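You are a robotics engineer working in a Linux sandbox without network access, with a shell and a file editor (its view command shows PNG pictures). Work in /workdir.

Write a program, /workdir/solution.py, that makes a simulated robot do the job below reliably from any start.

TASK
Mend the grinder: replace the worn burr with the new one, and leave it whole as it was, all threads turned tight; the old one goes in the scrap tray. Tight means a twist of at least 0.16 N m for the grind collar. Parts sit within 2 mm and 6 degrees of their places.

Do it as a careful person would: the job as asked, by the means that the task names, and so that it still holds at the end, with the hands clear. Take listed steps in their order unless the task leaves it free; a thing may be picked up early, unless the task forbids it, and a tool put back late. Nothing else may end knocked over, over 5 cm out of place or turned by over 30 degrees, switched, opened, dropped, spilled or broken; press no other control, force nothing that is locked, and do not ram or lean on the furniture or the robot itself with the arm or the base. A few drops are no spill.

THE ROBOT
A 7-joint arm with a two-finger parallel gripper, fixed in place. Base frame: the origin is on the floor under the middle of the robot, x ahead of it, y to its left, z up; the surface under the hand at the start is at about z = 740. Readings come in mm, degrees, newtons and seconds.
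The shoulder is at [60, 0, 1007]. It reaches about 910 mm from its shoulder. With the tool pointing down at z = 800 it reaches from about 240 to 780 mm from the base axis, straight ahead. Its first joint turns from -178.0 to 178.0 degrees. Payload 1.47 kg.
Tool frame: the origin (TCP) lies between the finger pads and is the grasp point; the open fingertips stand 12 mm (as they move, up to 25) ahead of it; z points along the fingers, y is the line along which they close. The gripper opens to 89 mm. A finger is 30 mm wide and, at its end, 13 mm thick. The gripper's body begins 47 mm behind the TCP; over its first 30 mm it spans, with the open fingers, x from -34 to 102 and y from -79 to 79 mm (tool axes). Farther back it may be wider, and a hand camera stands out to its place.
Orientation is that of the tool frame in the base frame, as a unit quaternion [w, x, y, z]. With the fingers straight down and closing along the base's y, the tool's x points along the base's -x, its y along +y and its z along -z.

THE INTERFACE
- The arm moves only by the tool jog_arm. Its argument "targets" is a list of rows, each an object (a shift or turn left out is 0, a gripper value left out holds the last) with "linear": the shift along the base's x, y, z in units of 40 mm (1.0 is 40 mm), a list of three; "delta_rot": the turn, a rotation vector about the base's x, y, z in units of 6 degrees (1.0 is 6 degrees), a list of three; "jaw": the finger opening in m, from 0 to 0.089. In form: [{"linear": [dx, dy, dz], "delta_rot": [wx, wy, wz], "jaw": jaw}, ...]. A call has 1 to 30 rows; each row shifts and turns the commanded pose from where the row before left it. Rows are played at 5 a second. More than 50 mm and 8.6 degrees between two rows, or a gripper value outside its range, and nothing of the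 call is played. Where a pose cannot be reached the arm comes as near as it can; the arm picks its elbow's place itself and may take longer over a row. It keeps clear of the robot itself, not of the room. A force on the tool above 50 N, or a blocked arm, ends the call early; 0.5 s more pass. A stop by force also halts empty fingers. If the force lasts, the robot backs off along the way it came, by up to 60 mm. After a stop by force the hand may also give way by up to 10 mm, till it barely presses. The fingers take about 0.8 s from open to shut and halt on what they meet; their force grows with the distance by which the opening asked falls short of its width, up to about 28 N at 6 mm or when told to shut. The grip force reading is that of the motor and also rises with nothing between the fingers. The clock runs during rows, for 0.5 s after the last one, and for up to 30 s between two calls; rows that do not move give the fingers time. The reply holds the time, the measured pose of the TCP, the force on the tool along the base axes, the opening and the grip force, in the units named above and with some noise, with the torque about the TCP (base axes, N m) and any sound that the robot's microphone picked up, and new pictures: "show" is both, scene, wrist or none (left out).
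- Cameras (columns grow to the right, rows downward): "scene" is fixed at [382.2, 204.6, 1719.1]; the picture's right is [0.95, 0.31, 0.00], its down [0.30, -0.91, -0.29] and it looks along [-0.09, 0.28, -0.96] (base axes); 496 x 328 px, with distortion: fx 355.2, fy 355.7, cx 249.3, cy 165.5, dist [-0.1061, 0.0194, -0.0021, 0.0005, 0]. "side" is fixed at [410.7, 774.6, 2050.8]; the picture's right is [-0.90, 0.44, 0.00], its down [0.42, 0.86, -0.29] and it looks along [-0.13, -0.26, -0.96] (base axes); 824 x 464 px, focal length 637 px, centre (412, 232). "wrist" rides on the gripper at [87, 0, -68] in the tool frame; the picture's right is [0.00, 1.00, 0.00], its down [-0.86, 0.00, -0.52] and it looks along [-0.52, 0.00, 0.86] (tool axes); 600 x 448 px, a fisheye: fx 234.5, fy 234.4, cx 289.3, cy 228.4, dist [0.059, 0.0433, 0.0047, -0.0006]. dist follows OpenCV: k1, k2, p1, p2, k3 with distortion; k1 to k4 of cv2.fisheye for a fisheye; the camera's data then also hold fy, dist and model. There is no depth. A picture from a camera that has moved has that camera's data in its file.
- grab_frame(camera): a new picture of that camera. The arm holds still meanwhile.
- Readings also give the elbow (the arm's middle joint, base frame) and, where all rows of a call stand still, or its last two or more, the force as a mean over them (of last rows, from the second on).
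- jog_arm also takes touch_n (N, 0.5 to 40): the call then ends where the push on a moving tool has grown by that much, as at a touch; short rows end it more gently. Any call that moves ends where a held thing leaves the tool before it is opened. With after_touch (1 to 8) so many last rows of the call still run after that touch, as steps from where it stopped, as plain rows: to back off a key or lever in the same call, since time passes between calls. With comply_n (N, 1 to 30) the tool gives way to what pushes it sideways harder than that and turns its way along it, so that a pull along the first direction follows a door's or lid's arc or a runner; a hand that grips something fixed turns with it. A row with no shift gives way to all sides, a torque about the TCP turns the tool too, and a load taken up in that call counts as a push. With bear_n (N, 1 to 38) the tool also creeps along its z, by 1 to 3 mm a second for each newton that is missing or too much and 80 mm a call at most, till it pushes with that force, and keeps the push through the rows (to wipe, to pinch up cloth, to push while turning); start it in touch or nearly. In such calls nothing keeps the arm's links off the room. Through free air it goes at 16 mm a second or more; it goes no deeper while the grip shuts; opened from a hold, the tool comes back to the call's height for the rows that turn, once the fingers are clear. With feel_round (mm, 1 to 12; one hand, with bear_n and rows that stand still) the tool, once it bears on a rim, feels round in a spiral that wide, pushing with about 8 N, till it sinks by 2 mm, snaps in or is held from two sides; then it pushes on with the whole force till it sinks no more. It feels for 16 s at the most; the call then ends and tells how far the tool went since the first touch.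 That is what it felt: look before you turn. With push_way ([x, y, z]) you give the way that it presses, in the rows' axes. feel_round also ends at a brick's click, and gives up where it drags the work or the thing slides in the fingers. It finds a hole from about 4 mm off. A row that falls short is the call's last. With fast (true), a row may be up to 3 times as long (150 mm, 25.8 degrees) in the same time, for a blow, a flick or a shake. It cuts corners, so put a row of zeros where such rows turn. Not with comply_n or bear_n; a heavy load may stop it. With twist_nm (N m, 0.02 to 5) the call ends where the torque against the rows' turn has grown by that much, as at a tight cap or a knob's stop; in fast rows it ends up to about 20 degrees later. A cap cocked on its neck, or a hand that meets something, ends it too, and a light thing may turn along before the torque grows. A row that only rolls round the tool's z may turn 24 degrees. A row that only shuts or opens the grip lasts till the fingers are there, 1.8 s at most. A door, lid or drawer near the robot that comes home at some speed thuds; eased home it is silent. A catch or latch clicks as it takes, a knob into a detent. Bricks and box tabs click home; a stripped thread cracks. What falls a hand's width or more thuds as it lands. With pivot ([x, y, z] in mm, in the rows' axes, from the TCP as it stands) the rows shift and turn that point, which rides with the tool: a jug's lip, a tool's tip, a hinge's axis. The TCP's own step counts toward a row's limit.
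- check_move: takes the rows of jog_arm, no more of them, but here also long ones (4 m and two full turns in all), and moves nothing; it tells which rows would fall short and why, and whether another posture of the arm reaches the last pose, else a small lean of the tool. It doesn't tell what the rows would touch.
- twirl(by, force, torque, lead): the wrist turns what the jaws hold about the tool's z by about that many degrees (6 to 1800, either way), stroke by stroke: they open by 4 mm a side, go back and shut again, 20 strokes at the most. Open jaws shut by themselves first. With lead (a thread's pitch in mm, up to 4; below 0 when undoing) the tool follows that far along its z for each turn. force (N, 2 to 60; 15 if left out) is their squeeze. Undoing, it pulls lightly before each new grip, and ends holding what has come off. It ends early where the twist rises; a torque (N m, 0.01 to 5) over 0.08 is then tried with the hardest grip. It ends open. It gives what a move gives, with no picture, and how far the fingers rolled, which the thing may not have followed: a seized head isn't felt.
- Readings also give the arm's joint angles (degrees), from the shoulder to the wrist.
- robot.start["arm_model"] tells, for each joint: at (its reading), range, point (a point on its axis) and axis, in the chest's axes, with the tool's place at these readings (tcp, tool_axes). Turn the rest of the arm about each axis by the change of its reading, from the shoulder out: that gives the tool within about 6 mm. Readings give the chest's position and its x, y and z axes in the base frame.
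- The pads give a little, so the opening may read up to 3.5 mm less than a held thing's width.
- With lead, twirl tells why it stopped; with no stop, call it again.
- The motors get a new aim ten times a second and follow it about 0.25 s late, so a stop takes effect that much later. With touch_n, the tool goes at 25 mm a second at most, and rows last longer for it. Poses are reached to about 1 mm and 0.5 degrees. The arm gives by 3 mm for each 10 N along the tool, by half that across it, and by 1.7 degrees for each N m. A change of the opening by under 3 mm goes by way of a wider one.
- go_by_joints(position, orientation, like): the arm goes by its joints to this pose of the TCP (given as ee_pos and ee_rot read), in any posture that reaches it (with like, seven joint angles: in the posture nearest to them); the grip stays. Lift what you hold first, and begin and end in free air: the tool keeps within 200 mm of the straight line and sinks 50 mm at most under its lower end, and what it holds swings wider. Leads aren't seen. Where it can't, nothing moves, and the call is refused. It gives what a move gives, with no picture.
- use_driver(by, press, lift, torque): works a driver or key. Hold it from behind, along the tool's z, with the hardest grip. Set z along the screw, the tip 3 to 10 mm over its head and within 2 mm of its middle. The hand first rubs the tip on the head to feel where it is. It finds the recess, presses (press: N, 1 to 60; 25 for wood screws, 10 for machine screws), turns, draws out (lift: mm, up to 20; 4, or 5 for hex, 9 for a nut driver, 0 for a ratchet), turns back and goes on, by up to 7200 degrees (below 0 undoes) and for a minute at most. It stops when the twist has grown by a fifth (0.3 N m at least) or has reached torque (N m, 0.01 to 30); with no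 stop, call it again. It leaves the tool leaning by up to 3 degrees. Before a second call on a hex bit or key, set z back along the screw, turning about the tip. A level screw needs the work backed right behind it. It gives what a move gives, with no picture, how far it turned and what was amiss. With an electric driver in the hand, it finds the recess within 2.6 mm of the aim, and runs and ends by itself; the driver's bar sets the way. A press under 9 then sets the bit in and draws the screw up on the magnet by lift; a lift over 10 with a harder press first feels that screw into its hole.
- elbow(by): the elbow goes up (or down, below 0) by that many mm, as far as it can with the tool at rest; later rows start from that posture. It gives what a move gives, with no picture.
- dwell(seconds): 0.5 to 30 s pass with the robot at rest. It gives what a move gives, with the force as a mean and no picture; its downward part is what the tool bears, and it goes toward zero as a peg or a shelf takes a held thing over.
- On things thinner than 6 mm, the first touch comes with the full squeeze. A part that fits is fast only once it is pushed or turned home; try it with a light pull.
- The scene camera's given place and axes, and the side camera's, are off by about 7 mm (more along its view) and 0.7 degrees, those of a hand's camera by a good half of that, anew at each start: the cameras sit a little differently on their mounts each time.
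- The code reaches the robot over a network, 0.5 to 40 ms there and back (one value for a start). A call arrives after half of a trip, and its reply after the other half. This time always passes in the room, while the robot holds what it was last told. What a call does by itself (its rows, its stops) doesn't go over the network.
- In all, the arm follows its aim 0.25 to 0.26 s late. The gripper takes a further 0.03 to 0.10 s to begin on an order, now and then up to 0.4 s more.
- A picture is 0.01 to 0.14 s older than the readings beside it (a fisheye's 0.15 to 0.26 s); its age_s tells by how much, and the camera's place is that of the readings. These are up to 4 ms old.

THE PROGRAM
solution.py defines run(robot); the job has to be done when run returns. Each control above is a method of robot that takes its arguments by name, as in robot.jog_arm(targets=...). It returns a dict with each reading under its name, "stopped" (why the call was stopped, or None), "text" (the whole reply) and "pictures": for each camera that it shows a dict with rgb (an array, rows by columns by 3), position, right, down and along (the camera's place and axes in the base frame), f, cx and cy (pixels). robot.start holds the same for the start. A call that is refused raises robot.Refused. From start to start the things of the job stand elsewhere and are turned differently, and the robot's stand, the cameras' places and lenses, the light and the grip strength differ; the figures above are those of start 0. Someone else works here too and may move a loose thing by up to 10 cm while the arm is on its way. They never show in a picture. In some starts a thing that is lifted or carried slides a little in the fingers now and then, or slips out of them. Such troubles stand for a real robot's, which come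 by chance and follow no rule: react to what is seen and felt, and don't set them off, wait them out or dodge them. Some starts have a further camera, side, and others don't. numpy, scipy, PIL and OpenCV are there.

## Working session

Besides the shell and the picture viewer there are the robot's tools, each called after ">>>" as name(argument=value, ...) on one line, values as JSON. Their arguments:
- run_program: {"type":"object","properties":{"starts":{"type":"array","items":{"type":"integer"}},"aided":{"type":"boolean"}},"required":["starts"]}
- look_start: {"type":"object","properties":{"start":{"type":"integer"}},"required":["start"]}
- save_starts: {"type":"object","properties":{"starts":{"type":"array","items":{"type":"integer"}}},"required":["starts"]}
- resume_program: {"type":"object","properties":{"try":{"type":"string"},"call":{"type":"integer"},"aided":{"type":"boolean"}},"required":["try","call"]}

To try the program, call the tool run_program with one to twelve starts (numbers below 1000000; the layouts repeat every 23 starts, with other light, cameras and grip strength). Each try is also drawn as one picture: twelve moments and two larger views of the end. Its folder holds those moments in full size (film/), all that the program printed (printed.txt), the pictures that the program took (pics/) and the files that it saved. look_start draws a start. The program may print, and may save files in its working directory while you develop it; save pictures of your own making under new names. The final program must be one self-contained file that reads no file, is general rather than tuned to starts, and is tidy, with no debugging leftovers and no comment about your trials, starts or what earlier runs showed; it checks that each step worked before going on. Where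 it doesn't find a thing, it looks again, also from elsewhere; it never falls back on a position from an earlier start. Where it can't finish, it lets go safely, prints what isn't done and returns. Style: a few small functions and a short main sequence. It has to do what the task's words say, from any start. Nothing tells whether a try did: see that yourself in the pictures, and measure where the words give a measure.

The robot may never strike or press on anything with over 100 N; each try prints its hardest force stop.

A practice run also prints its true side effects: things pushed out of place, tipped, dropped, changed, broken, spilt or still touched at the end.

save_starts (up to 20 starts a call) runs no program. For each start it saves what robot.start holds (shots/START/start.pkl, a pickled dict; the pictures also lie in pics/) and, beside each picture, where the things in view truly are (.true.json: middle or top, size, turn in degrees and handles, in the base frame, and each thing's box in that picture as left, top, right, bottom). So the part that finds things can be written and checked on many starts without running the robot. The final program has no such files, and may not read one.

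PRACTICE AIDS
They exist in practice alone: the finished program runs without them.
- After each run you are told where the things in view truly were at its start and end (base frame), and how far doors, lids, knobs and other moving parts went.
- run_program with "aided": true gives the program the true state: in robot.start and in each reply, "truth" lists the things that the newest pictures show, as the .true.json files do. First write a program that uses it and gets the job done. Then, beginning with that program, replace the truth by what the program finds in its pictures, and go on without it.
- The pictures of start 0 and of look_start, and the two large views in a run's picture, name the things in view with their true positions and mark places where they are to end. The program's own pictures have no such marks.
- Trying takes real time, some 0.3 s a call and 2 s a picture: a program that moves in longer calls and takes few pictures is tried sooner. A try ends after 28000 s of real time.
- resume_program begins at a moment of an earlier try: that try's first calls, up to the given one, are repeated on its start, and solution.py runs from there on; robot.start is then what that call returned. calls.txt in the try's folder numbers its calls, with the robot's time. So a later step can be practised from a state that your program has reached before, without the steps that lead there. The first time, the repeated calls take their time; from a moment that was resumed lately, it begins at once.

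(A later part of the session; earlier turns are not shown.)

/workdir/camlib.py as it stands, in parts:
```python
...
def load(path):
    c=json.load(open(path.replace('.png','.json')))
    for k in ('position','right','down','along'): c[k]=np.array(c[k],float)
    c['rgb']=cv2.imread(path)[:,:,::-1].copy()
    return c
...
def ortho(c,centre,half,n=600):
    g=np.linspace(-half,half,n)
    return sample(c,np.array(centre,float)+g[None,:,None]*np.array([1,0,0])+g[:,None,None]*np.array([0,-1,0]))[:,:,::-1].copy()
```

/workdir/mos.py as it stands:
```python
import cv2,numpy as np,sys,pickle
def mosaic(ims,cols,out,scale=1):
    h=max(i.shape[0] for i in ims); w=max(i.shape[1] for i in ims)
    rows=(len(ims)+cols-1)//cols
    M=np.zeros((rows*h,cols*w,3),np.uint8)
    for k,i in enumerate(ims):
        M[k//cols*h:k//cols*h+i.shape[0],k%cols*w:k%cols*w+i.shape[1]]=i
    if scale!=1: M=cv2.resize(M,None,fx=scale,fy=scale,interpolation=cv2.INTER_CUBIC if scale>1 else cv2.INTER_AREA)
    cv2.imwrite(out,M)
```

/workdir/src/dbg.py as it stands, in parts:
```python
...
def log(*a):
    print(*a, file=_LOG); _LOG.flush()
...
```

>>> run_program(starts=[4,6,9,10,13,14,15,18,19,21,24,26], aided=true)

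```text
start 4: the program ran to its end; ended at 192 s after 159 calls; force stops 0; side effects: burr new is still touched; picture: runs/016_start4/film.png
truly, at the start (base frame, mm): new burr middle [79.0, 500.0, 752.0], turned 54.0 degrees; bean funnel middle [170.0, 530.0, 873.0], turned 0.0 degrees; grind collar middle [170.0, 530.0, 837.0], turned 0.0 degrees; worn burr middle [170.0, 530.0, 828.0], turned 0.0 degrees; scrap tray top [438.0, 511.0, 744.0], turned -142.0 degrees
truly, at the end (base frame, mm): new burr middle [173.0, 533.0, 862.0], turned -66.0 degrees; burr retainer middle [-30.0, 532.0, 745.0], turned 21.0 degrees; bean funnel middle [133.0, 394.0, 766.0], turned 8.0 degrees; grind collar middle [240.0, 407.0, 759.0], turned -112.0 degrees; worn burr middle [439.0, 511.0, 756.0], turned -25.0 degrees; scrap tray top [438.0, 511.0, 744.0], turned -142.0 degrees; scrap tray middle [438.0, 511.0, 754.0], turned -142.0 degrees; grinder leaflet middle [106.0, 857.0, 873.0], turned -9.0 degrees

start 6: the program ran to its end; ended at 195 s after 161 calls; force stops 0; side effects: burr new is still touched; picture: runs/016_start6/film.png
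truly, at the start (base frame, mm): new burr middle [329.0, 382.0, 752.0], turned -171.0 degrees; bean funnel middle [270.0, 480.0, 873.0], turned 0.0 degrees; grind collar middle [270.0, 480.0, 837.0], turned 0.0 degrees; worn burr middle [270.0, 480.0, 828.0], turned 0.0 degrees; scrap tray top [488.0, 579.0, 744.0], turned 17.0 degrees
truly, at the end (base frame, mm): new burr middle [270.0, 480.0, 864.0], turned -46.0 degrees; burr retainer middle [406.0, 444.0, 745.0], turned -14.0 degrees; bean funnel middle [120.0, 482.0, 766.0], turned 14.0 degrees; grind collar middle [173.0, 383.0, 759.0], turned -91.0 degrees; worn burr middle [480.0, 556.0, 756.0], turned -11.0 degrees; scrap tray top [491.0, 573.0, 744.0], turned 18.0 degrees; grinder leaflet middle [146.0, 723.0, 873.0], turned 6.0 degrees; scrap tray middle [491.0, 573.0, 754.0], turned 18.0 degrees

start 9: the program ran to its end; ended at 196 s after 170 calls; force stops 0; side effects: burr new is still touched; picture: runs/016_start9/film.png
truly, at the start (base frame, mm): new burr middle [401.0, 510.0, 752.0], turned -11.0 degrees; bean funnel middle [170.0, 530.0, 873.0], turned 0.0 degrees; grind collar middle [170.0, 530.0, 837.0], turned 0.0 degrees; worn burr middle [170.0, 530.0, 828.0], turned 0.0 degrees; scrap tray top [295.0, 689.0, 744.0], turned 18.0 degrees
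truly, at the end (base frame, mm): new burr middle [172.0, 527.0, 862.0], turned 11.0 degrees; burr retainer middle [206.0, 395.0, 745.0], turned -9.0 degrees; bean funnel middle [31.0, 531.0, 766.0], turned 15.0 degrees; grind collar middle [72.0, 431.0, 759.0], turned -90.0 degrees; worn burr middle [283.0, 662.0, 756.0], turned -7.0 degrees; scrap tray top [296.0, 688.0, 744.0], turned 18.0 degrees; scrap tray middle [296.0, 688.0, 754.0], turned 18.0 degrees; grinder leaflet middle [211.0, 900.0, 873.0], turned 3.0 degrees

start 10: the program ran to its end; ended at 190 s after 156 calls; force stops 0; side effects: burr new is still touched; picture: runs/016_start10/film.png
truly, at the start (base frame, mm): new burr middle [74.0, 591.0, 752.0], turned 105.0 degrees; bean funnel middle [170.0, 530.0, 873.0], turned 0.0 degrees; grind collar middle [170.0, 530.0, 837.0], turned 0.0 degrees; worn burr middle [170.0, 530.0, 828.0], turned 0.0 degrees; scrap tray top [324.0, 593.0, 744.0], turned -109.0 degrees
truly, at the end (base frame, mm): new burr middle [170.0, 530.0, 862.0], turned -56.0 degrees; burr retainer middle [207.0, 395.0, 745.0], turned -9.0 degrees; bean funnel middle [35.0, 494.0, 766.0], turned 15.0 degrees; grind collar middle [100.0, 409.0, 759.0], turned -93.0 degrees; worn burr middle [325.0, 594.0, 756.0], turned -12.0 degrees; scrap tray top [324.0, 593.0, 744.0], turned -109.0 degrees; scrap tray middle [324.0, 593.0, 754.0], turned -109.0 degrees; grinder leaflet middle [102.0, 803.0, 873.0], turned 5.0 degrees

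start 13: the program ran to its end; ended at 202 s after 165 calls; force stops 0; side effects: burr new is still touched; picture: runs/016_start13/film.png
truly, at the start (base frame, mm): new burr middle [275.0, 521.0, 752.0], turned -167.0 degrees; bean funnel middle [220.0, 630.0, 873.0], turned 0.0 degrees; grind collar middle [220.0, 630.0, 837.0], turned 0.0 degrees; worn burr middle [220.0, 630.0, 828.0], turned 0.0 degrees; scrap tray top [403.0, 618.0, 744.0], turned 120.0 degrees
truly, at the end (base frame, mm): new burr middle [221.0, 629.0, 862.0], turned -39.0 degrees; burr retainer middle [-1.0, 572.0, 745.0], turned 20.0 degrees; bean funnel middle [80.0, 631.0, 766.0], turned 12.0 degrees; grind collar middle [121.0, 532.0, 759.0], turned -93.0 degrees; worn burr middle [400.0, 613.0, 756.0], turned -15.0 degrees; scrap tray top [403.0, 618.0, 744.0], turned 120.0 degrees; scrap tray middle [403.0, 618.0, 754.0], turned 120.0 degrees; grinder leaflet middle [310.0, 870.0, 873.0], turned -17.0 degrees

start 14: the program ran to its end; ended at 201 s after 171 calls; force stops 0; side effects: burr new is still touched; picture: runs/016_start14/film.png
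truly, at the start (base frame, mm): new burr middle [3.0, 528.0, 752.0], turned -110.0 degrees; bean funnel middle [120.0, 530.0, 873.0], turned 0.0 degrees; grind collar middle [120.0, 530.0, 837.0], turned 0.0 degrees; worn burr middle [120.0, 530.0, 828.0], turned 0.0 degrees; scrap tray top [359.0, 568.0, 744.0], turned 15.0 degrees
truly, at the end (base frame, mm): new burr middle [120.0, 531.0, 863.0], turned 153.0 degrees; burr retainer middle [242.0, 461.0, 745.0], turned -15.0 degrees; bean funnel middle [21.0, 430.0, 766.0], turned 11.0 degrees; grind collar middle [156.0, 395.0, 759.0], turned -106.0 degrees; worn burr middle [359.0, 569.0, 756.0], turned -21.0 degrees; scrap tray top [359.0, 569.0, 744.0], turned 15.0 degrees; scrap tray middle [359.0, 569.0, 754.0], turned 15.0 degrees; grinder leaflet middle [105.0, 868.0, 873.0], turned -3.0 degrees

start 15: the program ran to its end; ended at 187 s after 155 calls; force stops 0; side effects: burr new is still touched; picture: runs/016_start15/film.png
truly, at the start (base frame, mm): new burr middle [401.0, 575.0, 752.0], turned -135.0 degrees; bean funnel middle [70.0, 530.0, 873.0], turned 0.0 degrees; grind collar middle [70.0, 530.0, 837.0], turned 0.0 degrees; worn burr middle [70.0, 530.0, 828.0], turned 0.0 degrees; scrap tray top [249.0, 558.0, 744.0], turned 28.0 degrees; scrap tray middle [249.0, 558.0, 754.0], turned 28.0 degrees
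truly, at the end (base frame, mm): new burr middle [69.0, 531.0, 865.0], turned 105.0 degrees; burr retainer middle [107.0, 396.0, 745.0], turned -6.0 degrees; bean funnel middle [-80.0, 529.0, 766.0], turned 13.0 degrees; grind collar middle [-30.0, 431.0, 759.0], turned -88.0 degrees; worn burr middle [249.0, 558.0, 756.0], turned -17.0 degrees; scrap tray top [249.0, 558.0, 744.0], turned 28.0 degrees; scrap tray middle [249.0, 558.0, 754.0], turned 28.0 degrees; grinder leaflet middle [111.0, 899.0, 873.0], turned 2.0 degrees

start 18: the program ran to its end; ended at 196 s after 170 calls; force stops 0; side effects: burr new is still touched; picture: runs/016_start18/film.png
truly, at the start (base frame, mm): new burr middle [396.0, 640.0, 752.0], turned -17.0 degrees; bean funnel middle [220.0, 580.0, 873.0], turned 0.0 degrees; grind collar middle [220.0, 580.0, 837.0], turned 0.0 degrees; worn burr middle [220.0, 580.0, 828.0], turned 0.0 degrees; scrap tray top [250.0, 462.0, 744.0], turned -83.0 degrees
truly, at the end (base frame, mm): new burr middle [222.0, 578.0, 863.0], turned -109.0 degrees; burr retainer middle [385.0, 536.0, 745.0], turned -15.0 degrees; bean funnel middle [80.0, 580.0, 766.0], turned 13.0 degrees; grind collar middle [99.0, 459.0, 759.0], turned -90.0 degrees; worn burr middle [250.0, 463.0, 756.0], turned -7.0 degrees; scrap tray top [250.0, 462.0, 744.0], turned -83.0 degrees; scrap tray middle [250.0, 462.0, 754.0], turned -83.0 degrees; grinder leaflet middle [334.0, 882.0, 873.0], turned 17.0 degrees

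start 19: the program ran to its end; ended at 201 s after 173 calls; force stops 0; side effects: burr new is still touched; picture: runs/016_start19/film.png
truly, at the start (base frame, mm): new burr middle [364.0, 418.0, 752.0], turned 13.0 degrees; burr retainer middle [220.0, 480.0, 838.0], turned 0.0 degrees; bean funnel middle [220.0, 480.0, 873.0], turned 0.0 degrees; grind collar middle [220.0, 480.0, 837.0], turned 0.0 degrees; worn burr middle [220.0, 480.0, 828.0], turned 0.0 degrees; scrap tray top [390.0, 646.0, 744.0], turned -10.0 degrees
truly, at the end (base frame, mm): new burr middle [220.0, 481.0, 864.0], turned 108.0 degrees; burr retainer middle [256.0, 345.0, 745.0], turned -11.0 degrees; bean funnel middle [80.0, 479.0, 766.0], turned 16.0 degrees; grind collar middle [121.0, 381.0, 759.0], turned -90.0 degrees; worn burr middle [379.0, 621.0, 756.0], turned -9.0 degrees; scrap tray top [391.0, 642.0, 744.0], turned -11.0 degrees; scrap tray middle [391.0, 642.0, 754.0], turned -11.0 degrees; grinder leaflet middle [247.0, 838.0, 873.0], turned -1.0 degrees

start 21: the program ran to its end; ended at 193 s after 158 calls; force stops 0; side effects: burr new is still touched; picture: runs/016_start21/film.png
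truly, at the start (base frame, mm): new burr middle [186.0, 433.0, 752.0], turned -128.0 degrees; bean funnel middle [170.0, 530.0, 873.0], turned 0.0 degrees; grind collar middle [170.0, 530.0, 837.0], turned 0.0 degrees; worn burr middle [170.0, 530.0, 828.0], turned 0.0 degrees; scrap tray top [437.0, 601.0, 744.0], turned -138.0 degrees
truly, at the end (base frame, mm): new burr middle [171.0, 528.0, 863.0], turned -3.0 degrees; burr retainer middle [291.0, 460.0, 745.0], turned -15.0 degrees; bean funnel middle [30.0, 530.0, 766.0], turned 15.0 degrees; grind collar middle [72.0, 433.0, 759.0], turned -89.0 degrees; worn burr middle [433.0, 593.0, 756.0], turned -20.0 degrees; scrap tray top [437.0, 601.0, 744.0], turned -138.0 degrees; scrap tray middle [437.0, 601.0, 754.0], turned -138.0 degrees; grinder leaflet middle [245.0, 883.0, 873.0], turned 7.0 degrees

start 24: the program ran to its end; ended at 183 s after 152 calls; force stops 0; side effects: burr new is still touched; picture: runs/016_start24/film.png
truly, at the start (base frame, mm): new burr middle [303.0, 312.0, 752.0], turned 171.0 degrees; bean funnel middle [120.0, 480.0, 873.0], turned 0.0 degrees; grind collar middle [120.0, 480.0, 837.0], turned 0.0 degrees; worn burr middle [120.0, 480.0, 828.0], turned 0.0 degrees; scrap tray top [295.0, 556.0, 744.0], turned -104.0 degrees
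truly, at the end (base frame, mm): new burr middle [121.0, 480.0, 863.0], turned -158.0 degrees; burr retainer middle [156.0, 345.0, 745.0], turned -9.0 degrees; bean funnel middle [-20.0, 480.0, 766.0], turned 16.0 degrees; grind collar middle [20.0, 381.0, 759.0], turned -86.0 degrees; worn burr middle [295.0, 556.0, 756.0], turned -16.0 degrees; scrap tray top [295.0, 556.0, 744.0], turned -104.0 degrees; scrap tray middle [295.0, 556.0, 754.0], turned -104.0 degrees; grinder leaflet middle [88.0, 824.0, 873.0], turned 4.0 degrees

start 26: the program ran to its end; ended at 196 s after 171 calls; force stops 0; side effects: burr new is still touched; picture: runs/016_start26/film.png
truly, at the start (base frame, mm): new burr middle [263.0, 431.0, 752.0], turned -94.0 degrees; bean funnel middle [120.0, 480.0, 873.0], turned 0.0 degrees; grind collar middle [120.0, 480.0, 837.0], turned 0.0 degrees; worn burr middle [120.0, 480.0, 828.0], turned 0.0 degrees; scrap tray top [286.0, 533.0, 744.0], turned 9.0 degrees; pump barrel middle [642.0, 530.0, 825.0], turned 0.0 degrees; scrap tray middle [286.0, 533.0, 754.0], turned 9.0 degrees
truly, at the end (base frame, mm): new burr middle [120.0, 480.0, 861.0], turned 8.0 degrees; bean funnel middle [-19.0, 480.0, 766.0], turned 16.0 degrees; grind collar middle [21.0, 381.0, 759.0], turned -86.0 degrees; worn burr middle [285.0, 533.0, 756.0], turned -16.0 degrees; scrap tray top [286.0, 533.0, 744.0], turned 9.0 degrees; scrap tray middle [286.0, 533.0, 754.0], turned 9.0 degrees; grinder leaflet middle [57.0, 780.0, 873.0], turned -13.0 degrees
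```

```bash
cd /workdir && head -22 runs/016_start4/log.txt | cut -c1-420; for d in runs/016_*; do echo == $d; grep -E "^      \||SLIP|False" $d/log.txt | tail -n +7| cut -c1-200 | sort | uniq -c | head -5; done; ls runs/016_start4/pics | tr '\n' ' '; grep SHOT runs/016_start4/log.txt | tr '\n' ';'
```

```text
#1 grab_frame n=0 {'camera': 'scene'}
      | taken
#2 grab_frame n=0 {'camera': 'wrist'}
      | taken
#3 check_move n=1 
      | would fall short: row 1 (row 1: the arm is stretched; short by 338.0 mm and 58.0 degrees; no clear posture reaches the last pose from here)
dict_keys(['stopped', 'text', 'would fall short', 'truth', 'pictures'])
#4 check_move n=1 
      | every row is in reach
#5 check_move n=1 
      | every row is in reach
{'stopped': None, 'every row is in reach': '', 'truth': [{'name': 'new burr', 'centre': [79.0, 500.0, 752.0], 'size': [46.0, 37.0, 24.0], 'yaw': 54.0, 'tilt': 0, 'foot_top_z': [740.0, 764.0]}, {'name': 'bean funnel', 'centre': [170.0, 530.0, 873.0], 'size': [55.0, 55.0, 52.0], 'yaw': 0.0, 'tilt': 0, 'foot_top_z': [847.0, 899.0]}, {'name': 'grind collar', 'centre': [170.0, 530.0, 837.0], 'size': [57.0, 57.0, 39.0], 'y
#6 jog_arm n=13  t=3.3 p=[175.7, 528.5, 1104.0] a=[-101.7, -0.2, 0.1] j7=4.1 F=[0.2, -0.5, 0.1] T=[-0.03, 0.05, -0.02] w=88.7 
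#7 jog_arm n=4  t=4.6 p=[174.1, 525.2, 1051.8] a=[-101.4, -0.2, 0.0] j7=3.4 F=[0.12, -0.03, -0.1] T=[0.05, 0.0, 0.0] w=88.7 
#8 grab_frame n=0 {'camera': 'wrist'}
      | taken
SHOT 8 high True
#9 jog_arm n=8  t=6.8 p=[175.6, 525.7, 1049.5] a=[148.4, 0.1, 0.2] j7=112.0 F=[-0.06, 0.22, 0.11] T=[0.02, -0.03, 0.02] w=88.7 
#10 grab_frame n=0 {'camera': 'wrist'}
      | taken
SHOT 10 high True
#11 jog_arm n=13  t=9.9 p=[174.7, 525.7, 1048.2] a=[8.1, -0.2, -0.0] j7=-104.2 F=[0.03, -0.38, 0.11] T=[-0.03, -0.01, 0.02] w=88.7 
== runs/016_start10
     35       | taken
== runs/016_start13
     36       | taken
== runs/016_start14
     35       | taken
== runs/016_start15
      1       | out of reach, approached as far as the arm can: row 1 (row 1: the arm is stretched; short by 9.0 mm and 0.0 degrees)
      1       | out of reach, approached as far as the arm can: row 15 (row 15: the arm is stretched; short by 15.0 mm and 4.0 degrees)
     35       | taken
      1 SHOT 140 burr850 False
== runs/016_start18
      1       | out of reach, approached as far as the arm can: row 1 (row 1: the arm is stretched; short by 11.0 mm and 0.0 degrees)
      1       | out of reach, approached as far as the arm can: row 12 (row 12: the arm is stretched; short by 14.0 mm and 7.0 degrees)
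      1       | out of reach, approached as far as the arm can: row 2 (row 2: the arm is stretched; short by 21.0 mm and 0.0 degrees)
      1       | out of reach, approached as far as the arm can: row 2 (row 2: the arm is stretched; short by 5.0 mm and 8.0 degrees)
     35       | taken
== runs/016_start19
     35       | taken
== runs/016_start21
     35       | taken
== runs/016_start24
     35       | taken
== runs/016_start26
     35       | taken
== runs/016_start4
     35       | taken
== runs/016_start6
     35       | taken
== runs/016_start9
     35       | taken
000_scene.json 000_scene.png 000_side.json 000_side.png 000_wrist.json 000_wrist.png 001_scene.json 001_scene.png 002_wrist.json 002_wrist.png 008_wrist.json 008_wrist.png 011_wrist.json 011_wrist.png 013_wrist.json 013_wrist.png 015_wrist.json 015_wrist.png 018_wrist.json 018_wrist.png 020_wrist.json 020_wrist.png 022_wrist.json 022_wrist.png 025_wrist.json 025_wrist.png 028_wrist.json 028_wrist.png 031_wrist.json 031_wrist.png 033_wrist.json 033_wrist.png 039_wrist.json 039_wrist.png 046_wrist.json 046_wrist.png 050_wrist.json 050_wrist.png 059_wrist.json 059_wrist.png 063_wrist.json 063_wrist.png 067_wrist.json 067_wrist.png 098_wrist.json 098_wrist.png 107_wrist.json 107_wrist.png 110_wrist.json 110_wrist.png 120_wrist.json 120_wrist.png 125_wrist.json 125_wrist.png 133_wrist.json 133_wrist.png 135_wrist.json 135_wrist.png 138_wrist.json 138_wrist.png 145_wrist.json 145_wrist.png 149_wrist.json 149_wrist.png 157_wrist.json 157_wrist.png 160_wrist.json 160_wrist.png 162_wrist.json 162_wrist.png 165_wrist.json 165_wrist.png 169_wrist.json 169_wrist.png 173_wrist.json 173_wrist.png 179_wrist.json 179_wrist.png 184_wrist.json 184_wrist.png 186_wrist.json 186_wrist.png SHOT 8 high True;SHOT 10 high True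;SHOT 12 high True;SHOT 14 low True;SHOT 16 low True;SHOT 18 low True;SHOT 20 lowover True;SHOT 22 lowover True;SHOT 25 tray True;SHOT 27 burr960 True;SHOT 29 burr900 True;SHOT 34 hover bean funnel True;SHOT 40 around bean funnel True;SHOT 44 held bean funnel True;SHOT 51 over bean funnel True;SHOT 54 hover grind collar True;SHOT 58 around grind collar True;SHOT 81 held grind collar True;SHOT 88 over grind collar True;SHOT 91 hover burr retainer True;SHOT 100 around burr retainer True;SHOT 104 held burr retainer True;SHOT 111 over burr retainer True;SHOT 113 over worn True;SHOT 116 hover worn burr True;SHOT 122 around worn burr True;SHOT 126 held worn burr True;SHOT 133 over worn burr True;SHOT 135 holder True;SHOT 137 holder True;SHOT 140 survey True;SHOT 143 burr850 True;SHOT 147 hover new burr True;SHOT 153 around new burr True;SHOT 157 held new burr True;SHOT 159 held new burr True;
```

```bash
cd /workdir && cat > data.py <<'EOF'
import json, glob, re, numpy as np, cv2
from camlib import load
def shots(d):
    """list of (tag, picture, truth dict, tcp record)"""
    tags=[(int(l.split()[1]),' '.join(l.split()[2:-1])) for l in open(d+'/log.txt') if l.startswith('SHOT')]
    fs=sorted(glob.glob(d+'/pics/*_wrist.png'))[2:]
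    tr={}
    for l in open(d+'/truth.jsonl'):
        j=json.loads(l); tr[j['call']]=j
    out=[]
    for (n,tag),f in zip(tags,fs):
        j=tr.get(n,{'truth':[]})
        c=load(f); c['file']=f
        out.append((tag,c,{t['name']:t for t in j['truth'] if 'centre' in t},j))
    return out
RUNS=sorted(glob.glob('runs/016_*'),key=lambda s:int(s.split('start')[1]))
EOF
python3 -c "
from data import *
from mos import *
S=shots('runs/016_start10')
print({k:v for k,v in S[0][1].items() if k!='rgb'}, {k:v for k,v in S[0][3].items() if k!='truth'})
ims=[cv2.putText(c['rgb'][:,:,::-1].copy(),t,(10,30),0,1,(0,255,255),2) for t,c,_,_ in S]
mosaic(ims[:12],4,'v/a.png',0.8)
"
```

```text
{'position': array([ 193.2,  611. , 1116.5]), 'right': array([ 0.9788, -0.2045, -0.0024]), 'down': array([-0.1742, -0.84  ,  0.5137]), 'along': array([-0.1071, -0.5025, -0.8579]), 'f': 234.5, 'cx': 289.3, 'cy': 228.4, 'fy': 234.4, 'dist': [0.059, 0.0433, 0.0047, -0.0006], 'model': 'fisheye', 'age_s': 0.173, 'file': 'runs/016_start10/pics/008_wrist.png'} {'call': 8, 'pos': None, 'rot': None, 'width': None}
```

View /workdir/v/a.png

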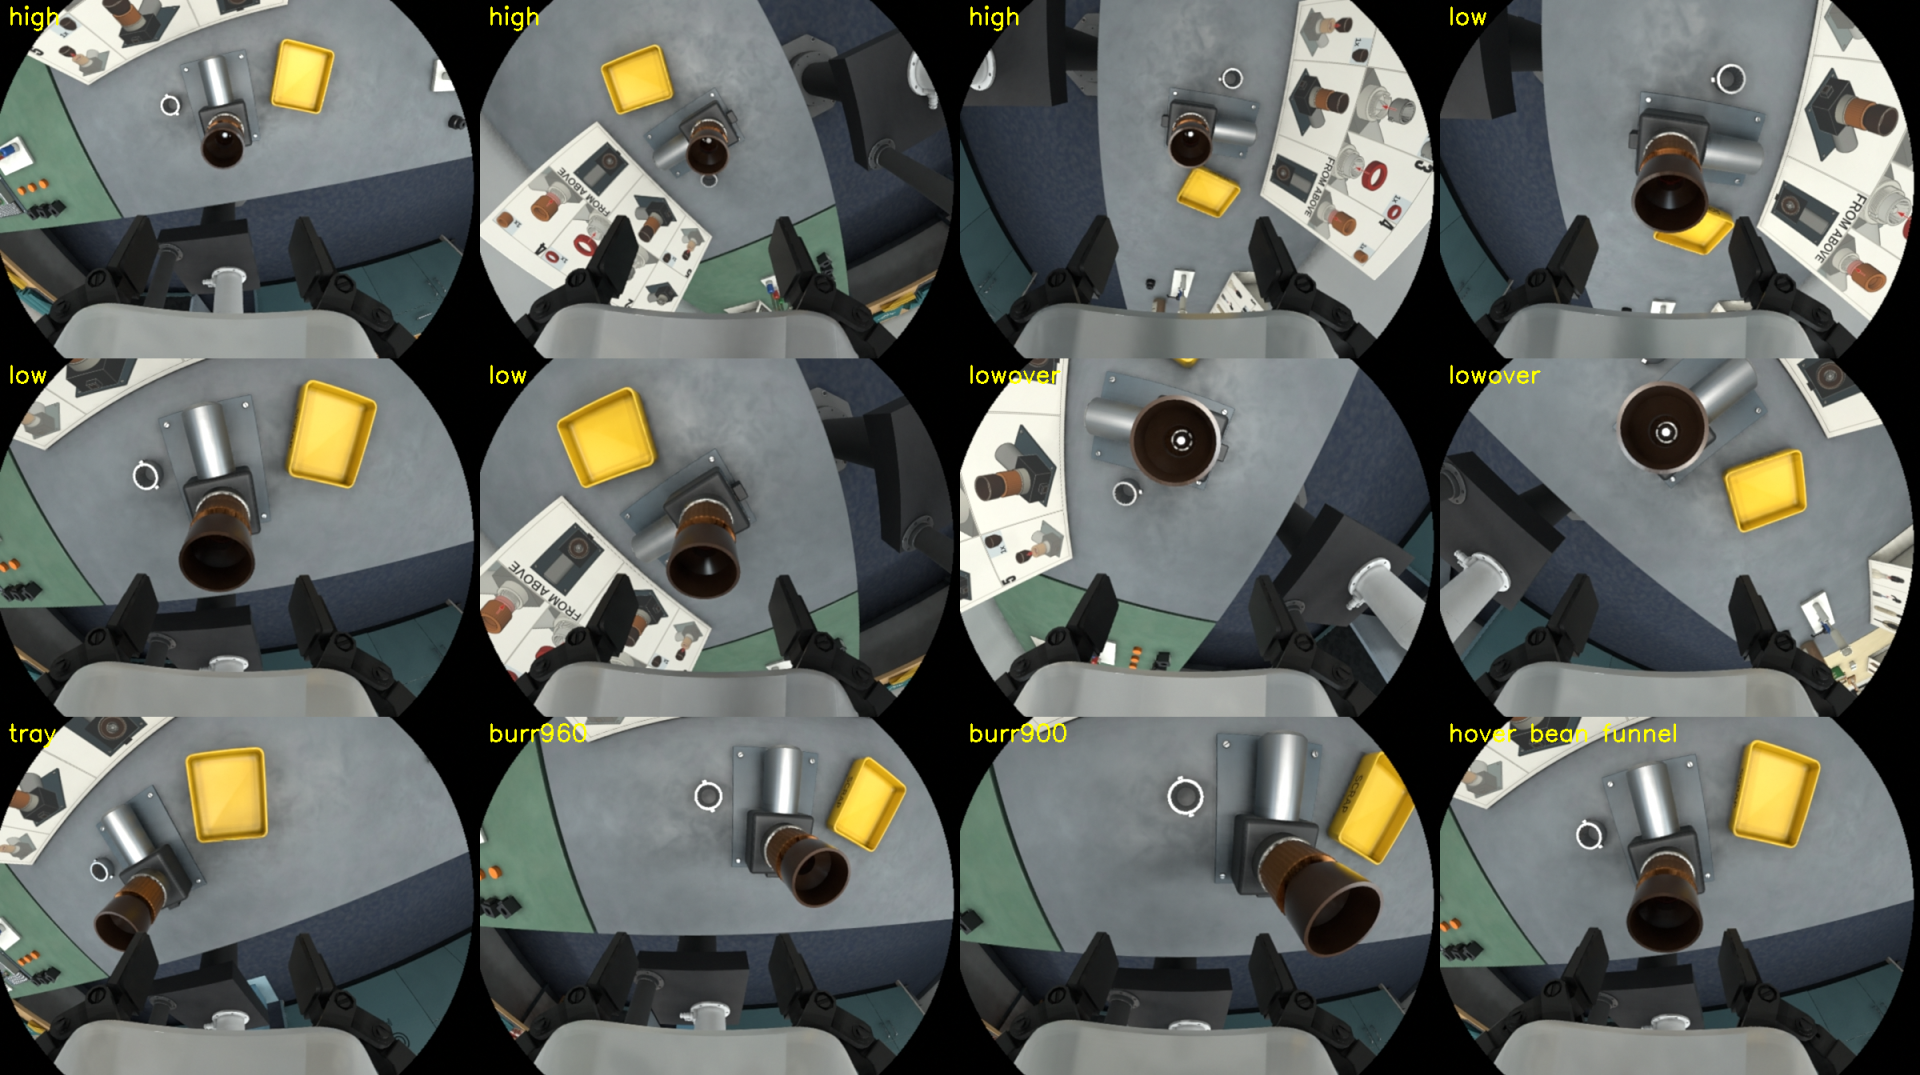

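```bash
cd /workdir && python3 -c "
from data import *
from mos import *
from camlib import *
ims=[]
for d in ['runs/016_start10','runs/016_start6','runs/016_start19']:
  S=shots(d)
  G=S[0][2]['bean funnel']['centre'][:2]
  for k in (0,1,3,4,6,7,12,13):
    t,c,T,_=S[k]
    z=899 if k<13 else T['bean funnel']['foot_top_z'][1]
    im=ortho(c,[*G,z],40,240)
    im=(255*(im/255.)**0.6).astype(np.uint8)
    ims.append(cv2.putText(im,t,(5,15),0,.5,(0,255,255),1))
mosaic(ims,8,'v/a.png')
"
```

```text
(no output)
```

View /workdir/v/a.png

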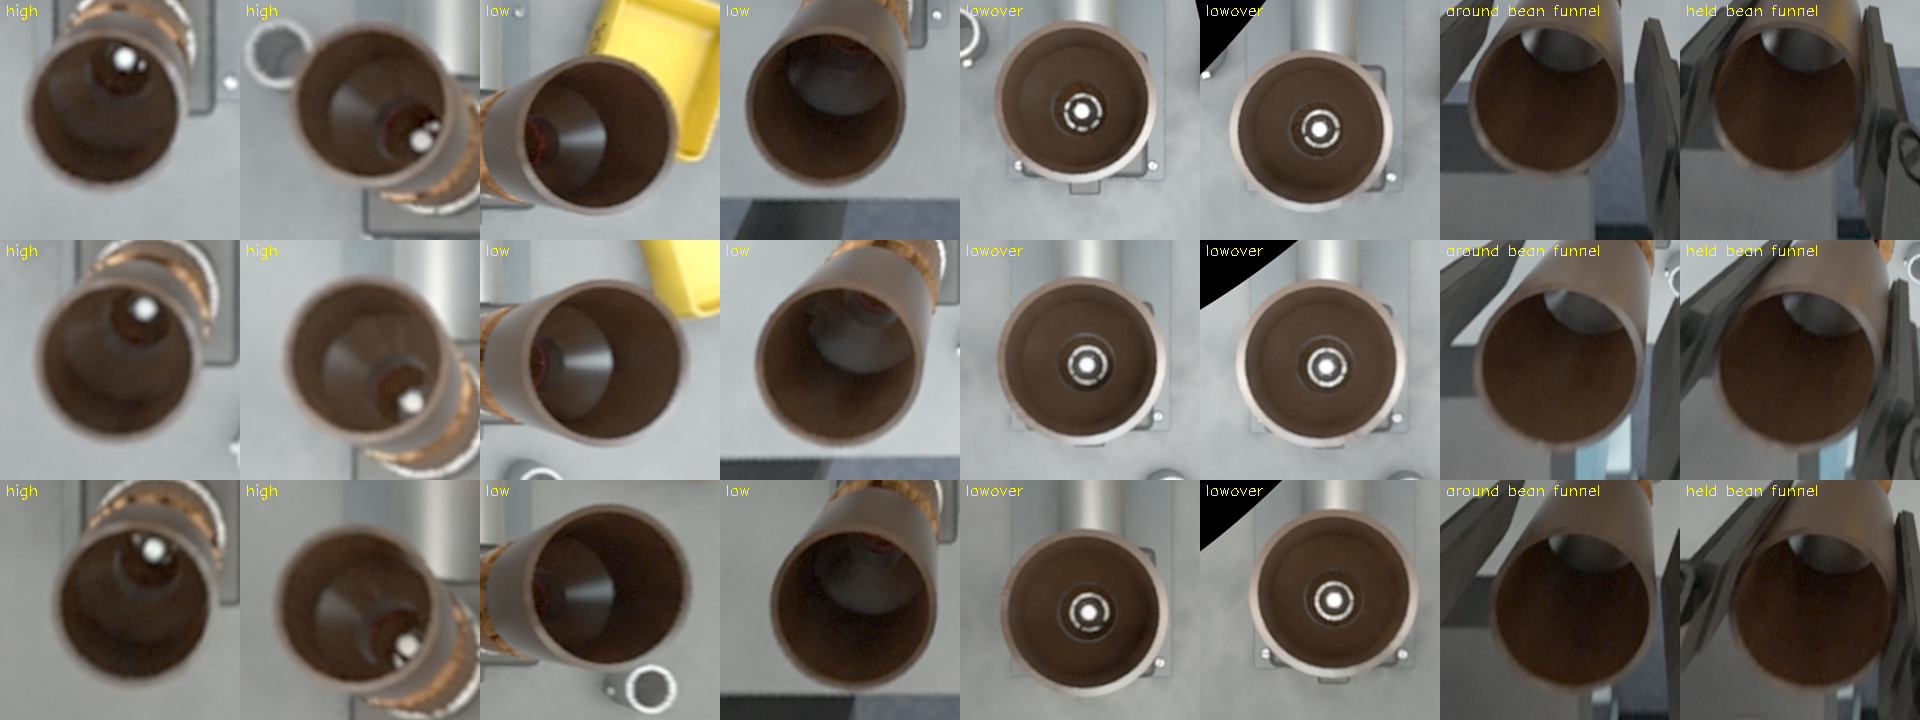

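```bash
cd /workdir && cat > src/vision0.py <<'EOF'
import cv2
import numpy as np
from scipy import ndimage, optimize
from scipy.spatial.transform import Rotation
UP = np.array([0, 0, 1.0])
ANGLES = np.radians(np.arange(0, 360, 4))
SPOKES = np.c_[np.cos(ANGLES), np.sin(ANGLES), 0 * ANGLES]

class View:
    """A picture with its camera; mount is the camera's shift (mm) and turn (degrees) in its own axes."""

    def __init__(self, picture, mount=np.zeros(6)):
        self.picture = picture
        self.image = picture["rgb"].astype(np.float32)
        axes = np.array([picture[name] for name in ("right", "down", "along")])
        self.origin = picture["position"] + mount[:3] @ axes
        self.axes = Rotation.from_rotvec(mount[3:], degrees=True).as_matrix() @ axes

    def pixels(self, points):
        lens = self.picture
        x, y, z = np.moveaxis((points - self.origin) @ self.axes.T, -1, 0)
        k = lens.get("dist", [0] * 5)
        if lens.get("model") == "fisheye":
            across = np.hypot(x, y) + 1e-9
            angle = np.arctan2(across, z)
            scale = angle * np.polyval([*k[3::-1], 1], angle ** 2) / across
            u, v, valid = x * scale, y * scale, angle < 1.1
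        else:
            x, y = x / np.maximum(z, 1), y / np.maximum(z, 1)
            r2 = x * x + y * y
            scale = np.polyval([k[4], k[1], k[0], 1], r2)
            u = x * scale + 2 * k[2] * x * y + k[3] * (r2 + 2 * x * x)
            v = y * scale + 2 * k[3] * x * y + k[2] * (r2 + 2 * y * y)
            valid = r2 < 1.5
        return [np.where(valid, a, -99).astype(np.float32) for a in (lens["cx"] + lens["f"] * u, lens["cy"] + lens.get("fy", lens["f"]) * v)]

    def colours(self, points):
        """Colours at a 2-D array of points, NaN where the picture does not show them."""
        return cv2.remap(self.image, *self.pixels(points), cv2.INTER_LINEAR, borderValue=(np.nan,) * 3)

def grid(centre, half, cell):
    steps = np.arange(-half, half + cell / 2, cell)
    x, y = np.meshgrid(steps, steps)
    return np.stack([x, y, 0 * x], -1) + centre

def shade(colours):
    return np.log(colours.mean(-1) + 8)

def ring_map(field, radius, soft=0.02):
    """How well each cell fits the middle of a ring (radius in cells) across which the field rises outward: -1..1."""
    slope = np.nan_to_num(np.gradient(cv2.GaussianBlur(field, (5, 5), 1)))
    slope /= np.hypot(*slope) + soft
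    y, x = np.mgrid[-int(radius) - 3:int(radius) + 4, -int(radius) - 3:int(radius) + 4]
    r = np.hypot(x, y) + 1e-9
    band = np.exp(-0.5 * (r - radius) ** 2); band /= band.sum()
    return sum(cv2.filter2D(s, -1, band * d / r, borderType=cv2.BORDER_CONSTANT) for s, d in zip(slope, (y, x)))

def edge_points(view, centre, radius, feature, reach=2.0):
    offsets = np.arange(-reach - 1, reach + 1.01, 0.1)
    points = centre + SPOKES[:, None] * (radius + offsets)[:, None]
    slope = ndimage.gaussian_filter1d(feature(view.colours(points)), 4, order=1)[:, 10:-10]
    slope = np.nan_to_num(slope)
    best = slope.argmax(1)
    good = (best > 0) & (best < slope.shape[1] - 1) & (slope.max(1) > 0.002)
    return points[np.arange(len(best)), best + 10][good]
EOF
cat > t1.py <<'EOF'
exec(open('src/vision0.py').read())
from data import *
import sys, pickle
def calibrate(pics, guess, R=25.0):
    mount=np.zeros(6); centre=np.array(guess,float)
    obs=[]
    for p in pics:
        v=View(p); g=grid(centre,48,1.)
        m=ring_map(shade(v.colours(g)),R); k=np.unravel_index(m.argmax(),m.shape)
        obs.append((edge_points(v,g[k],R,shade)-v.origin)@v.axes.T)
    for it in range(2):
        def res(q):
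            out=[]
            for p,rays in zip(pics,obs):
                v=View.__new__(View); axes=np.array([p[n] for n in ('right','down','along')]); o=p['position']+q[:3]@axes; A=Rotation.from_rotvec(q[3:6],degrees=True).as_matrix()@axes
                d=rays@A; hit=o+d*((guess[2]-o[2])/d[:,2:])
                out.append(np.hypot(*(hit[:,:2]-q[6:8]).T)-q[8])
            return np.r_[np.concatenate(out),q[:3]/8,q[3:6]/0.8,(q[8]-R)*0.01]
        s=optimize.least_squares(res,np.r_[mount,centre[:2],R],loss='soft_l1',f_scale=0.2)
        mount=s.x[:6]; centre[:2]=s.x[6:8]
        rms=np.median(abs(s.fun))
        obs=[]
        for p in pics:
            v=View(p,mount); obs.append((edge_points(v,centre,s.x[8],shade,1.2)-v.origin)@v.axes.T)
    return mount,centre,s.x[8],rms,[len(o) for o in obs]
M={}
for d in RUNS:
    S=shots(d); G=np.array(S[0][2]['bean funnel']['centre'][:2])
    for sel in ([3,4,5,6,7],[0,1,2,3,4,5,6,7]):
        m,c,R,rms,n=calibrate([S[k][1] for k in sel],[*(G+(3,3)),899.])
        print(d[-8:],m.round(2),(c[:2]-G).round(2),round(R,2),round(rms,3),n)
    M[d]=m
pickle.dump(M,open('mounts.pkl','wb'))
EOF
python3 t1.py
```

```text
6_start4 [ 3.19 -1.31 -0.73  1.02  0.01  0.17] [ 0.22 -0.7 ] 25.01 0.096 [90, 90, 84, 90, 90]
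6_start4 [ 2.44 -1.13 -0.49  0.94 -0.32  0.01] [ 0.26 -0.67] 24.8 0.252 [90, 85, 88, 90, 90, 84, 90, 90]
6_start6 [-0.3  -1.36  0.72  0.28 -0.36 -0.1 ] [ 0.7 -0.5] 25.06 0.091 [90, 90, 81, 90, 90]
6_start6 [-0.7  -1.45  0.95  0.33 -0.55 -0.2 ] [ 0.74 -0.58] 24.89 0.191 [90, 84, 90, 90, 90, 80, 90, 90]
6_start9 [-2.43  1.48 -1.29  0.26 -0.23  0.18] [-0.57 -0.42] 25.21 0.081 [90, 90, 90, 90, 90]
6_start9 [-2.75  1.4  -1.15  0.28 -0.36  0.16] [-0.66 -0.4 ] 25.1 0.137 [90, 90, 85, 90, 90, 90, 90, 90]
_start10 [ 6.2   1.29 -2.93 -0.    0.11  0.15] [0.27 1.18] 25.07 0.08 [90, 89, 90, 90, 90]
_start10 [ 6.31  1.27 -2.76 -0.    0.17  0.18] [0.24 1.18] 24.92 0.171 [90, 90, 88, 90, 90, 90, 90, 90]
_start13 [ 1.41  3.65 -3.4  -1.39  1.7   0.76] [-0.2   0.37] 25.06 0.121 [80, 85, 83, 90, 90]
_start13 [-2.89  0.04 -4.79  0.32 -0.26  0.32] [-0.26  0.48] 24.84 0.196 [90, 85, 90, 90, 90, 90, 90, 90]
_start14 [-4.59  2.55  8.31  0.01  0.03 -0.5 ] [ 0.13 -0.73] 25.09 0.104 [90, 90, 90, 90, 90]
_start14 [-4.45  2.58  8.48 -0.02  0.11 -0.47] [ 0.11 -0.71] 24.92 0.19 [90, 90, 90, 90, 90, 90, 90, 90]
_start15 [ 1.77 -3.02 -2.    0.15  0.31  0.01] [-0.33 -0.55] 25.1 0.113 [90, 90, 90, 90, 90]
_start15 [ 0.93 -2.75 -1.78  0.04 -0.05 -0.16] [-0.3  -0.61] 24.91 0.198 [90, 87, 90, 90, 90, 90, 90, 90]
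_start18 [-0.84 -2.1   3.17 -0.06 -0.36  0.6 ] [-0.46 -0.17] 25.02 0.098 [90, 90, 90, 90, 90]
_start18 [-1.29 -2.2   3.28 -0.02 -0.56  0.52] [-0.47 -0.13] 24.9 0.176 [90, 88, 90, 90, 90, 90, 90, 90]
_start19 [-4.07 -1.83  0.42  0.33 -0.03  0.08] [1.15 0.1 ] 25.04 0.087 [90, 90, 87, 90, 90]
_start19 [-4.3  -2.01  0.58  0.4  -0.15  0.03] [1.2 0.1] 24.91 0.175 [90, 84, 89, 90, 90, 87, 90, 90]
_start21 [-1.7   2.77 -1.75  0.44 -0.11  0.05] [ 0.03 -0.58] 25.0 0.077 [90, 90, 90, 90, 90]
_start21 [-2.09  2.34 -1.53  0.6  -0.28 -0.  ] [ 0.01 -0.62] 24.81 0.218 [90, 87, 90, 90, 90, 90, 90, 90]
_start24 [ 0.62 -1.8   5.    0.79 -0.02 -0.47] [1.01 0.18] 25.01 0.09 [90, 90, 86, 90, 90]
_start24 [ 0.56 -1.71  5.13  0.74 -0.04 -0.49] [1.   0.23] 24.87 0.178 [90, 88, 87, 90, 90, 85, 90, 90]
_start26 [-2.68 -2.53 -3.92 -0.15  0.03  0.46] [-0.41  0.42] 25.06 0.094 [86, 90, 90, 90, 90]
_start26 [-2.82 -3.04 -3.76  0.05 -0.04  0.47] [-0.48  0.41] 24.91 0.176 [90, 88, 90, 89, 90, 90, 90, 90]
```

```bash
cd /workdir && for s in 19 10 24; do echo; awk '/around grind collar/{f=1} f{print} /held grind collar/{exit}' runs/016_start$s/log.txt | grep jog | cut -c1-190 | sed 's/jog_arm//; s/j7=[-0-9.]*//' | head -14; done
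```

```text
#63  n=3  t=64.3 p=[220.1, 480.2, 848.7] a=[111.9, -0.1, -0.3]  F=[0.2, -0.09, 0.27] T=[0.02, 0.0, 0.0] w=56.9 
#64  n=20 {'twist_nm': 0.8} t=68.9 p=[220.4, 480.1, 849.9] a=[31.7, -0.2, -0.3]  F=[2.0, -1.6, -0.3] T=[0.04, 0.03, -0.02] w=56.9 
#65  n=3  t=70.2 p=[220.9, 481.2, 849.9] a=[31.2, -0.0, -0.3]  F=[0.27, -0.37, -0.18] T=[0.0, 0.0, -0.02] w=68.4 
#66  n=13  t=73.3 p=[220.7, 479.9, 849.5] a=[110.9, -0.1, -0.2]  F=[0.1, 0.3, -0.4] T=[-0.01, -0.03, 0.01] w=68.4 
#67  n=1  t=74.0 p=[221.2, 480.8, 849.5] a=[111.2, -0.1, -0.2]  F=[0.3, 0.5, 0.3] T=[0.0, -0.01, -0.01] w=68.4 
#68  n=1  t=74.7 p=[220.4, 480.1, 849.6] a=[111.2, -0.1, -0.2]  F=[-0.6, 0.7, 0.0] T=[0.02, 0.0, 0.0] w=68.4 
#69  n=3  t=76.2 p=[220.2, 480.0, 849.8] a=[111.3, -0.1, -0.1]  F=[-0.24, -0.36, 0.17] T=[-0.02, 0.0, 0.02] w=57.9 
#70  n=21 {'twist_nm': 0.8} t=81.0 p=[220.0, 480.0, 851.0] a=[31.5, -0.1, -0.1]  F=[0.3, 1.3, -2.9] T=[0.01, 0.0, 0.04] w=57.9 
#71  n=3  t=82.3 p=[220.2, 479.8, 851.8] a=[31.5, -0.1, -0.1]  F=[-0.02, 0.14, -0.31] T=[0.0, 0.03, -0.02] w=68.2 
#72  n=13  t=85.4 p=[220.8, 480.2, 852.2] a=[111.2, -0.1, -0.1]  F=[1.1, -0.1, 0.5] T=[0.0, 0.06, 0.02] w=68.2 
#73  n=1  t=86.1 p=[219.3, 480.7, 852.1] a=[111.5, -0.1, -0.1]  F=[1.4, -0.2, 0.4] T=[-0.02, 0.04, 0.0] w=68.2 
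#74  n=1  t=86.8 p=[219.4, 480.7, 852.1] a=[111.5, -0.1, -0.1]  F=[0.6, 0.4, 0.5] T=[0.01, 0.01, 0.05] w=68.2 
#75  n=1  t=87.5 p=[220.6, 480.3, 852.1] a=[111.5, -0.1, -0.1]  F=[-0.8, -0.6, 0.2] T=[-0.02, -0.01, -0.02] w=68.2 
#76  n=1  t=88.3 p=[220.5, 480.4, 852.1] a=[111.5, -0.1, -0.1]  F=[0.4, -0.6, -0.7] T=[0.02, 0.02, 0.0] w=68.2 

#67  n=3  t=66.8 p=[170.0, 530.5, 848.2] a=[118.2, 0.1, 0.2]  F=[-0.19, -0.43, 1.09] T=[0.0, 0.01, -0.03] w=57.8 
#68  n=20 {'twist_nm': 0.8} t=71.3 p=[170.6, 530.1, 849.4] a=[38.3, -0.0, 0.4]  F=[1.0, -2.2, 0.4] T=[-0.04, -0.02, -0.02] w=57.8 
#69  n=3  t=72.7 p=[169.7, 530.8, 849.5] a=[38.3, -0.0, 0.4]  F=[0.26, -0.5, 0.09] T=[-0.03, 0.03, 0.02] w=68.2 
#70  n=13  t=75.8 p=[170.1, 530.4, 849.6] a=[118.0, -0.1, 0.1]  F=[0.0, 0.5, -0.6] T=[-0.01, 0.02, 0.01] w=68.2 
#71  n=1  t=76.5 p=[169.9, 530.5, 849.7] a=[118.3, -0.1, 0.1]  F=[0.3, 0.9, -0.7] T=[-0.02, 0.0, 0.03] w=68.2 
#72  n=1  t=77.2 p=[169.9, 530.4, 849.7] a=[118.3, -0.1, 0.1]  F=[-0.8, 0.4, -0.6] T=[-0.04, 0.01, -0.05] w=68.2 
#73  n=3  t=78.8 p=[169.8, 530.4, 849.8] a=[118.3, -0.1, 0.1]  F=[0.18, -0.03, 0.15] T=[-0.04, -0.01, 0.04] w=57.6 
#74  n=20 {'twist_nm': 0.8} t=83.3 p=[170.6, 530.1, 850.9] a=[38.5, -0.1, -0.0]  F=[2.5, 0.9, -4.0] T=[0.0, -0.02, -0.05] w=57.6 
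#75  n=3  t=85.0 p=[170.6, 530.1, 850.8] a=[38.7, -0.1, -0.1]  F=[0.43, -0.11, -0.26] T=[-0.01, 0.01, 0.01] w=68.0 
#76  n=13  t=88.1 p=[170.0, 530.2, 852.2] a=[118.0, -0.1, 0.1]  F=[0.6, 0.1, -0.4] T=[-0.03, -0.01, 0.01] w=68.0 
#77  n=1  t=88.9 p=[170.2, 530.0, 852.0] a=[118.2, -0.1, 0.1]  F=[0.0, 0.1, -0.2] T=[0.05, -0.01, -0.03] w=68.0 
#78  n=3  t=90.4 p=[170.2, 530.0, 852.1] a=[118.2, -0.1, 0.1]  F=[-0.12, -0.17, 0.01] T=[0.02, -0.01, -0.01] w=58.3 
#79  n=21 {'twist_nm': 0.8} t=95.1 p=[170.4, 530.0, 853.3] a=[38.3, -0.1, 0.1]  F=[1.1, 3.3, -2.8] T=[-0.07, 0.01, -0.04] w=58.3 
#80  n=3  t=96.8 p=[170.4, 530.0, 853.3] a=[38.5, -0.1, -0.0]  F=[0.29, 0.09, 0.02] T=[0.01, 0.01, 0.03] w=67.7 

#58  n=3  t=61.8 p=[119.9, 480.4, 847.8] a=[123.1, 0.1, 0.1]  F=[0.12, 0.09, 0.33] T=[-0.21, 0.32, 0.02] w=58.2 
#59  n=20 {'twist_nm': 0.8} t=66.3 p=[120.5, 480.3, 849.2] a=[42.9, -0.0, 0.1]  F=[0.2, 1.4, -3.9] T=[0.01, 0.01, 0.04] w=58.2 
#60  n=3  t=67.6 p=[120.6, 480.2, 850.2] a=[42.9, -0.1, -0.0]  F=[0.01, 0.24, -0.55] T=[0.01, -0.02, -0.02] w=68.0 
#61  n=13  t=70.7 p=[120.6, 480.2, 850.1] a=[122.5, -0.1, -0.1]  F=[-0.9, 0.1, -0.4] T=[0.02, -0.02, 0.01] w=68.0 
#62  n=1  t=71.4 p=[119.7, 479.2, 851.1] a=[122.8, 0.1, -0.2]  F=[0.7, 0.3, -0.5] T=[0.03, 0.0, -0.03] w=68.0 
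#63  n=1  t=72.1 p=[120.5, 479.9, 850.6] a=[122.8, 0.1, -0.1]  F=[0.6, -0.6, 0.2] T=[0.02, 0.01, -0.02] w=68.0 
#64  n=1  t=72.8 p=[120.5, 479.8, 850.7] a=[122.8, 0.1, -0.1]  F=[-0.1, 0.1, -0.1] T=[0.02, -0.02, 0.01] w=68.0 
#65  n=1  t=73.6 p=[120.4, 479.8, 849.4] a=[122.8, 0.1, -0.1]  F=[-0.6, 0.4, 0.5] T=[-0.01, 0.01, -0.02] w=68.0 
#66  n=3  t=75.6 p=[119.9, 480.6, 849.9] a=[122.8, 0.1, -0.2]  F=[0.02, 0.3, 0.25] T=[0.0, 0.01, -0.01] w=56.7 
#67  n=21 {'twist_nm': 0.8} t=80.3 p=[120.7, 480.5, 850.7] a=[43.2, -0.0, -0.3]  F=[1.6, 2.5, -3.2] T=[-0.04, 0.01, 0.0] w=56.7 
#68  n=3  t=82.0 p=[120.7, 480.5, 850.6] a=[43.4, -0.0, -0.3]  F=[0.23, -0.3, -0.21] T=[0.01, -0.02, 0.0] w=68.4 
#69  n=13  t=85.1 p=[120.7, 480.0, 852.2] a=[122.6, -0.1, -0.1]  F=[0.6, -0.2, 0.5] T=[-0.02, -0.04, -0.01] w=68.4 
#70  n=1  t=85.9 p=[120.4, 480.0, 852.1] a=[122.9, -0.1, -0.1]  F=[0.0, 0.5, -0.7] T=[0.01, -0.03, 0.01] w=68.4 
#71  n=3  t=87.2 p=[119.8, 480.5, 852.3] a=[122.9, -0.2, -0.0]  F=[-0.22, -0.18, 0.25] T=[-0.04, -0.02, -0.01] w=58.1 
```

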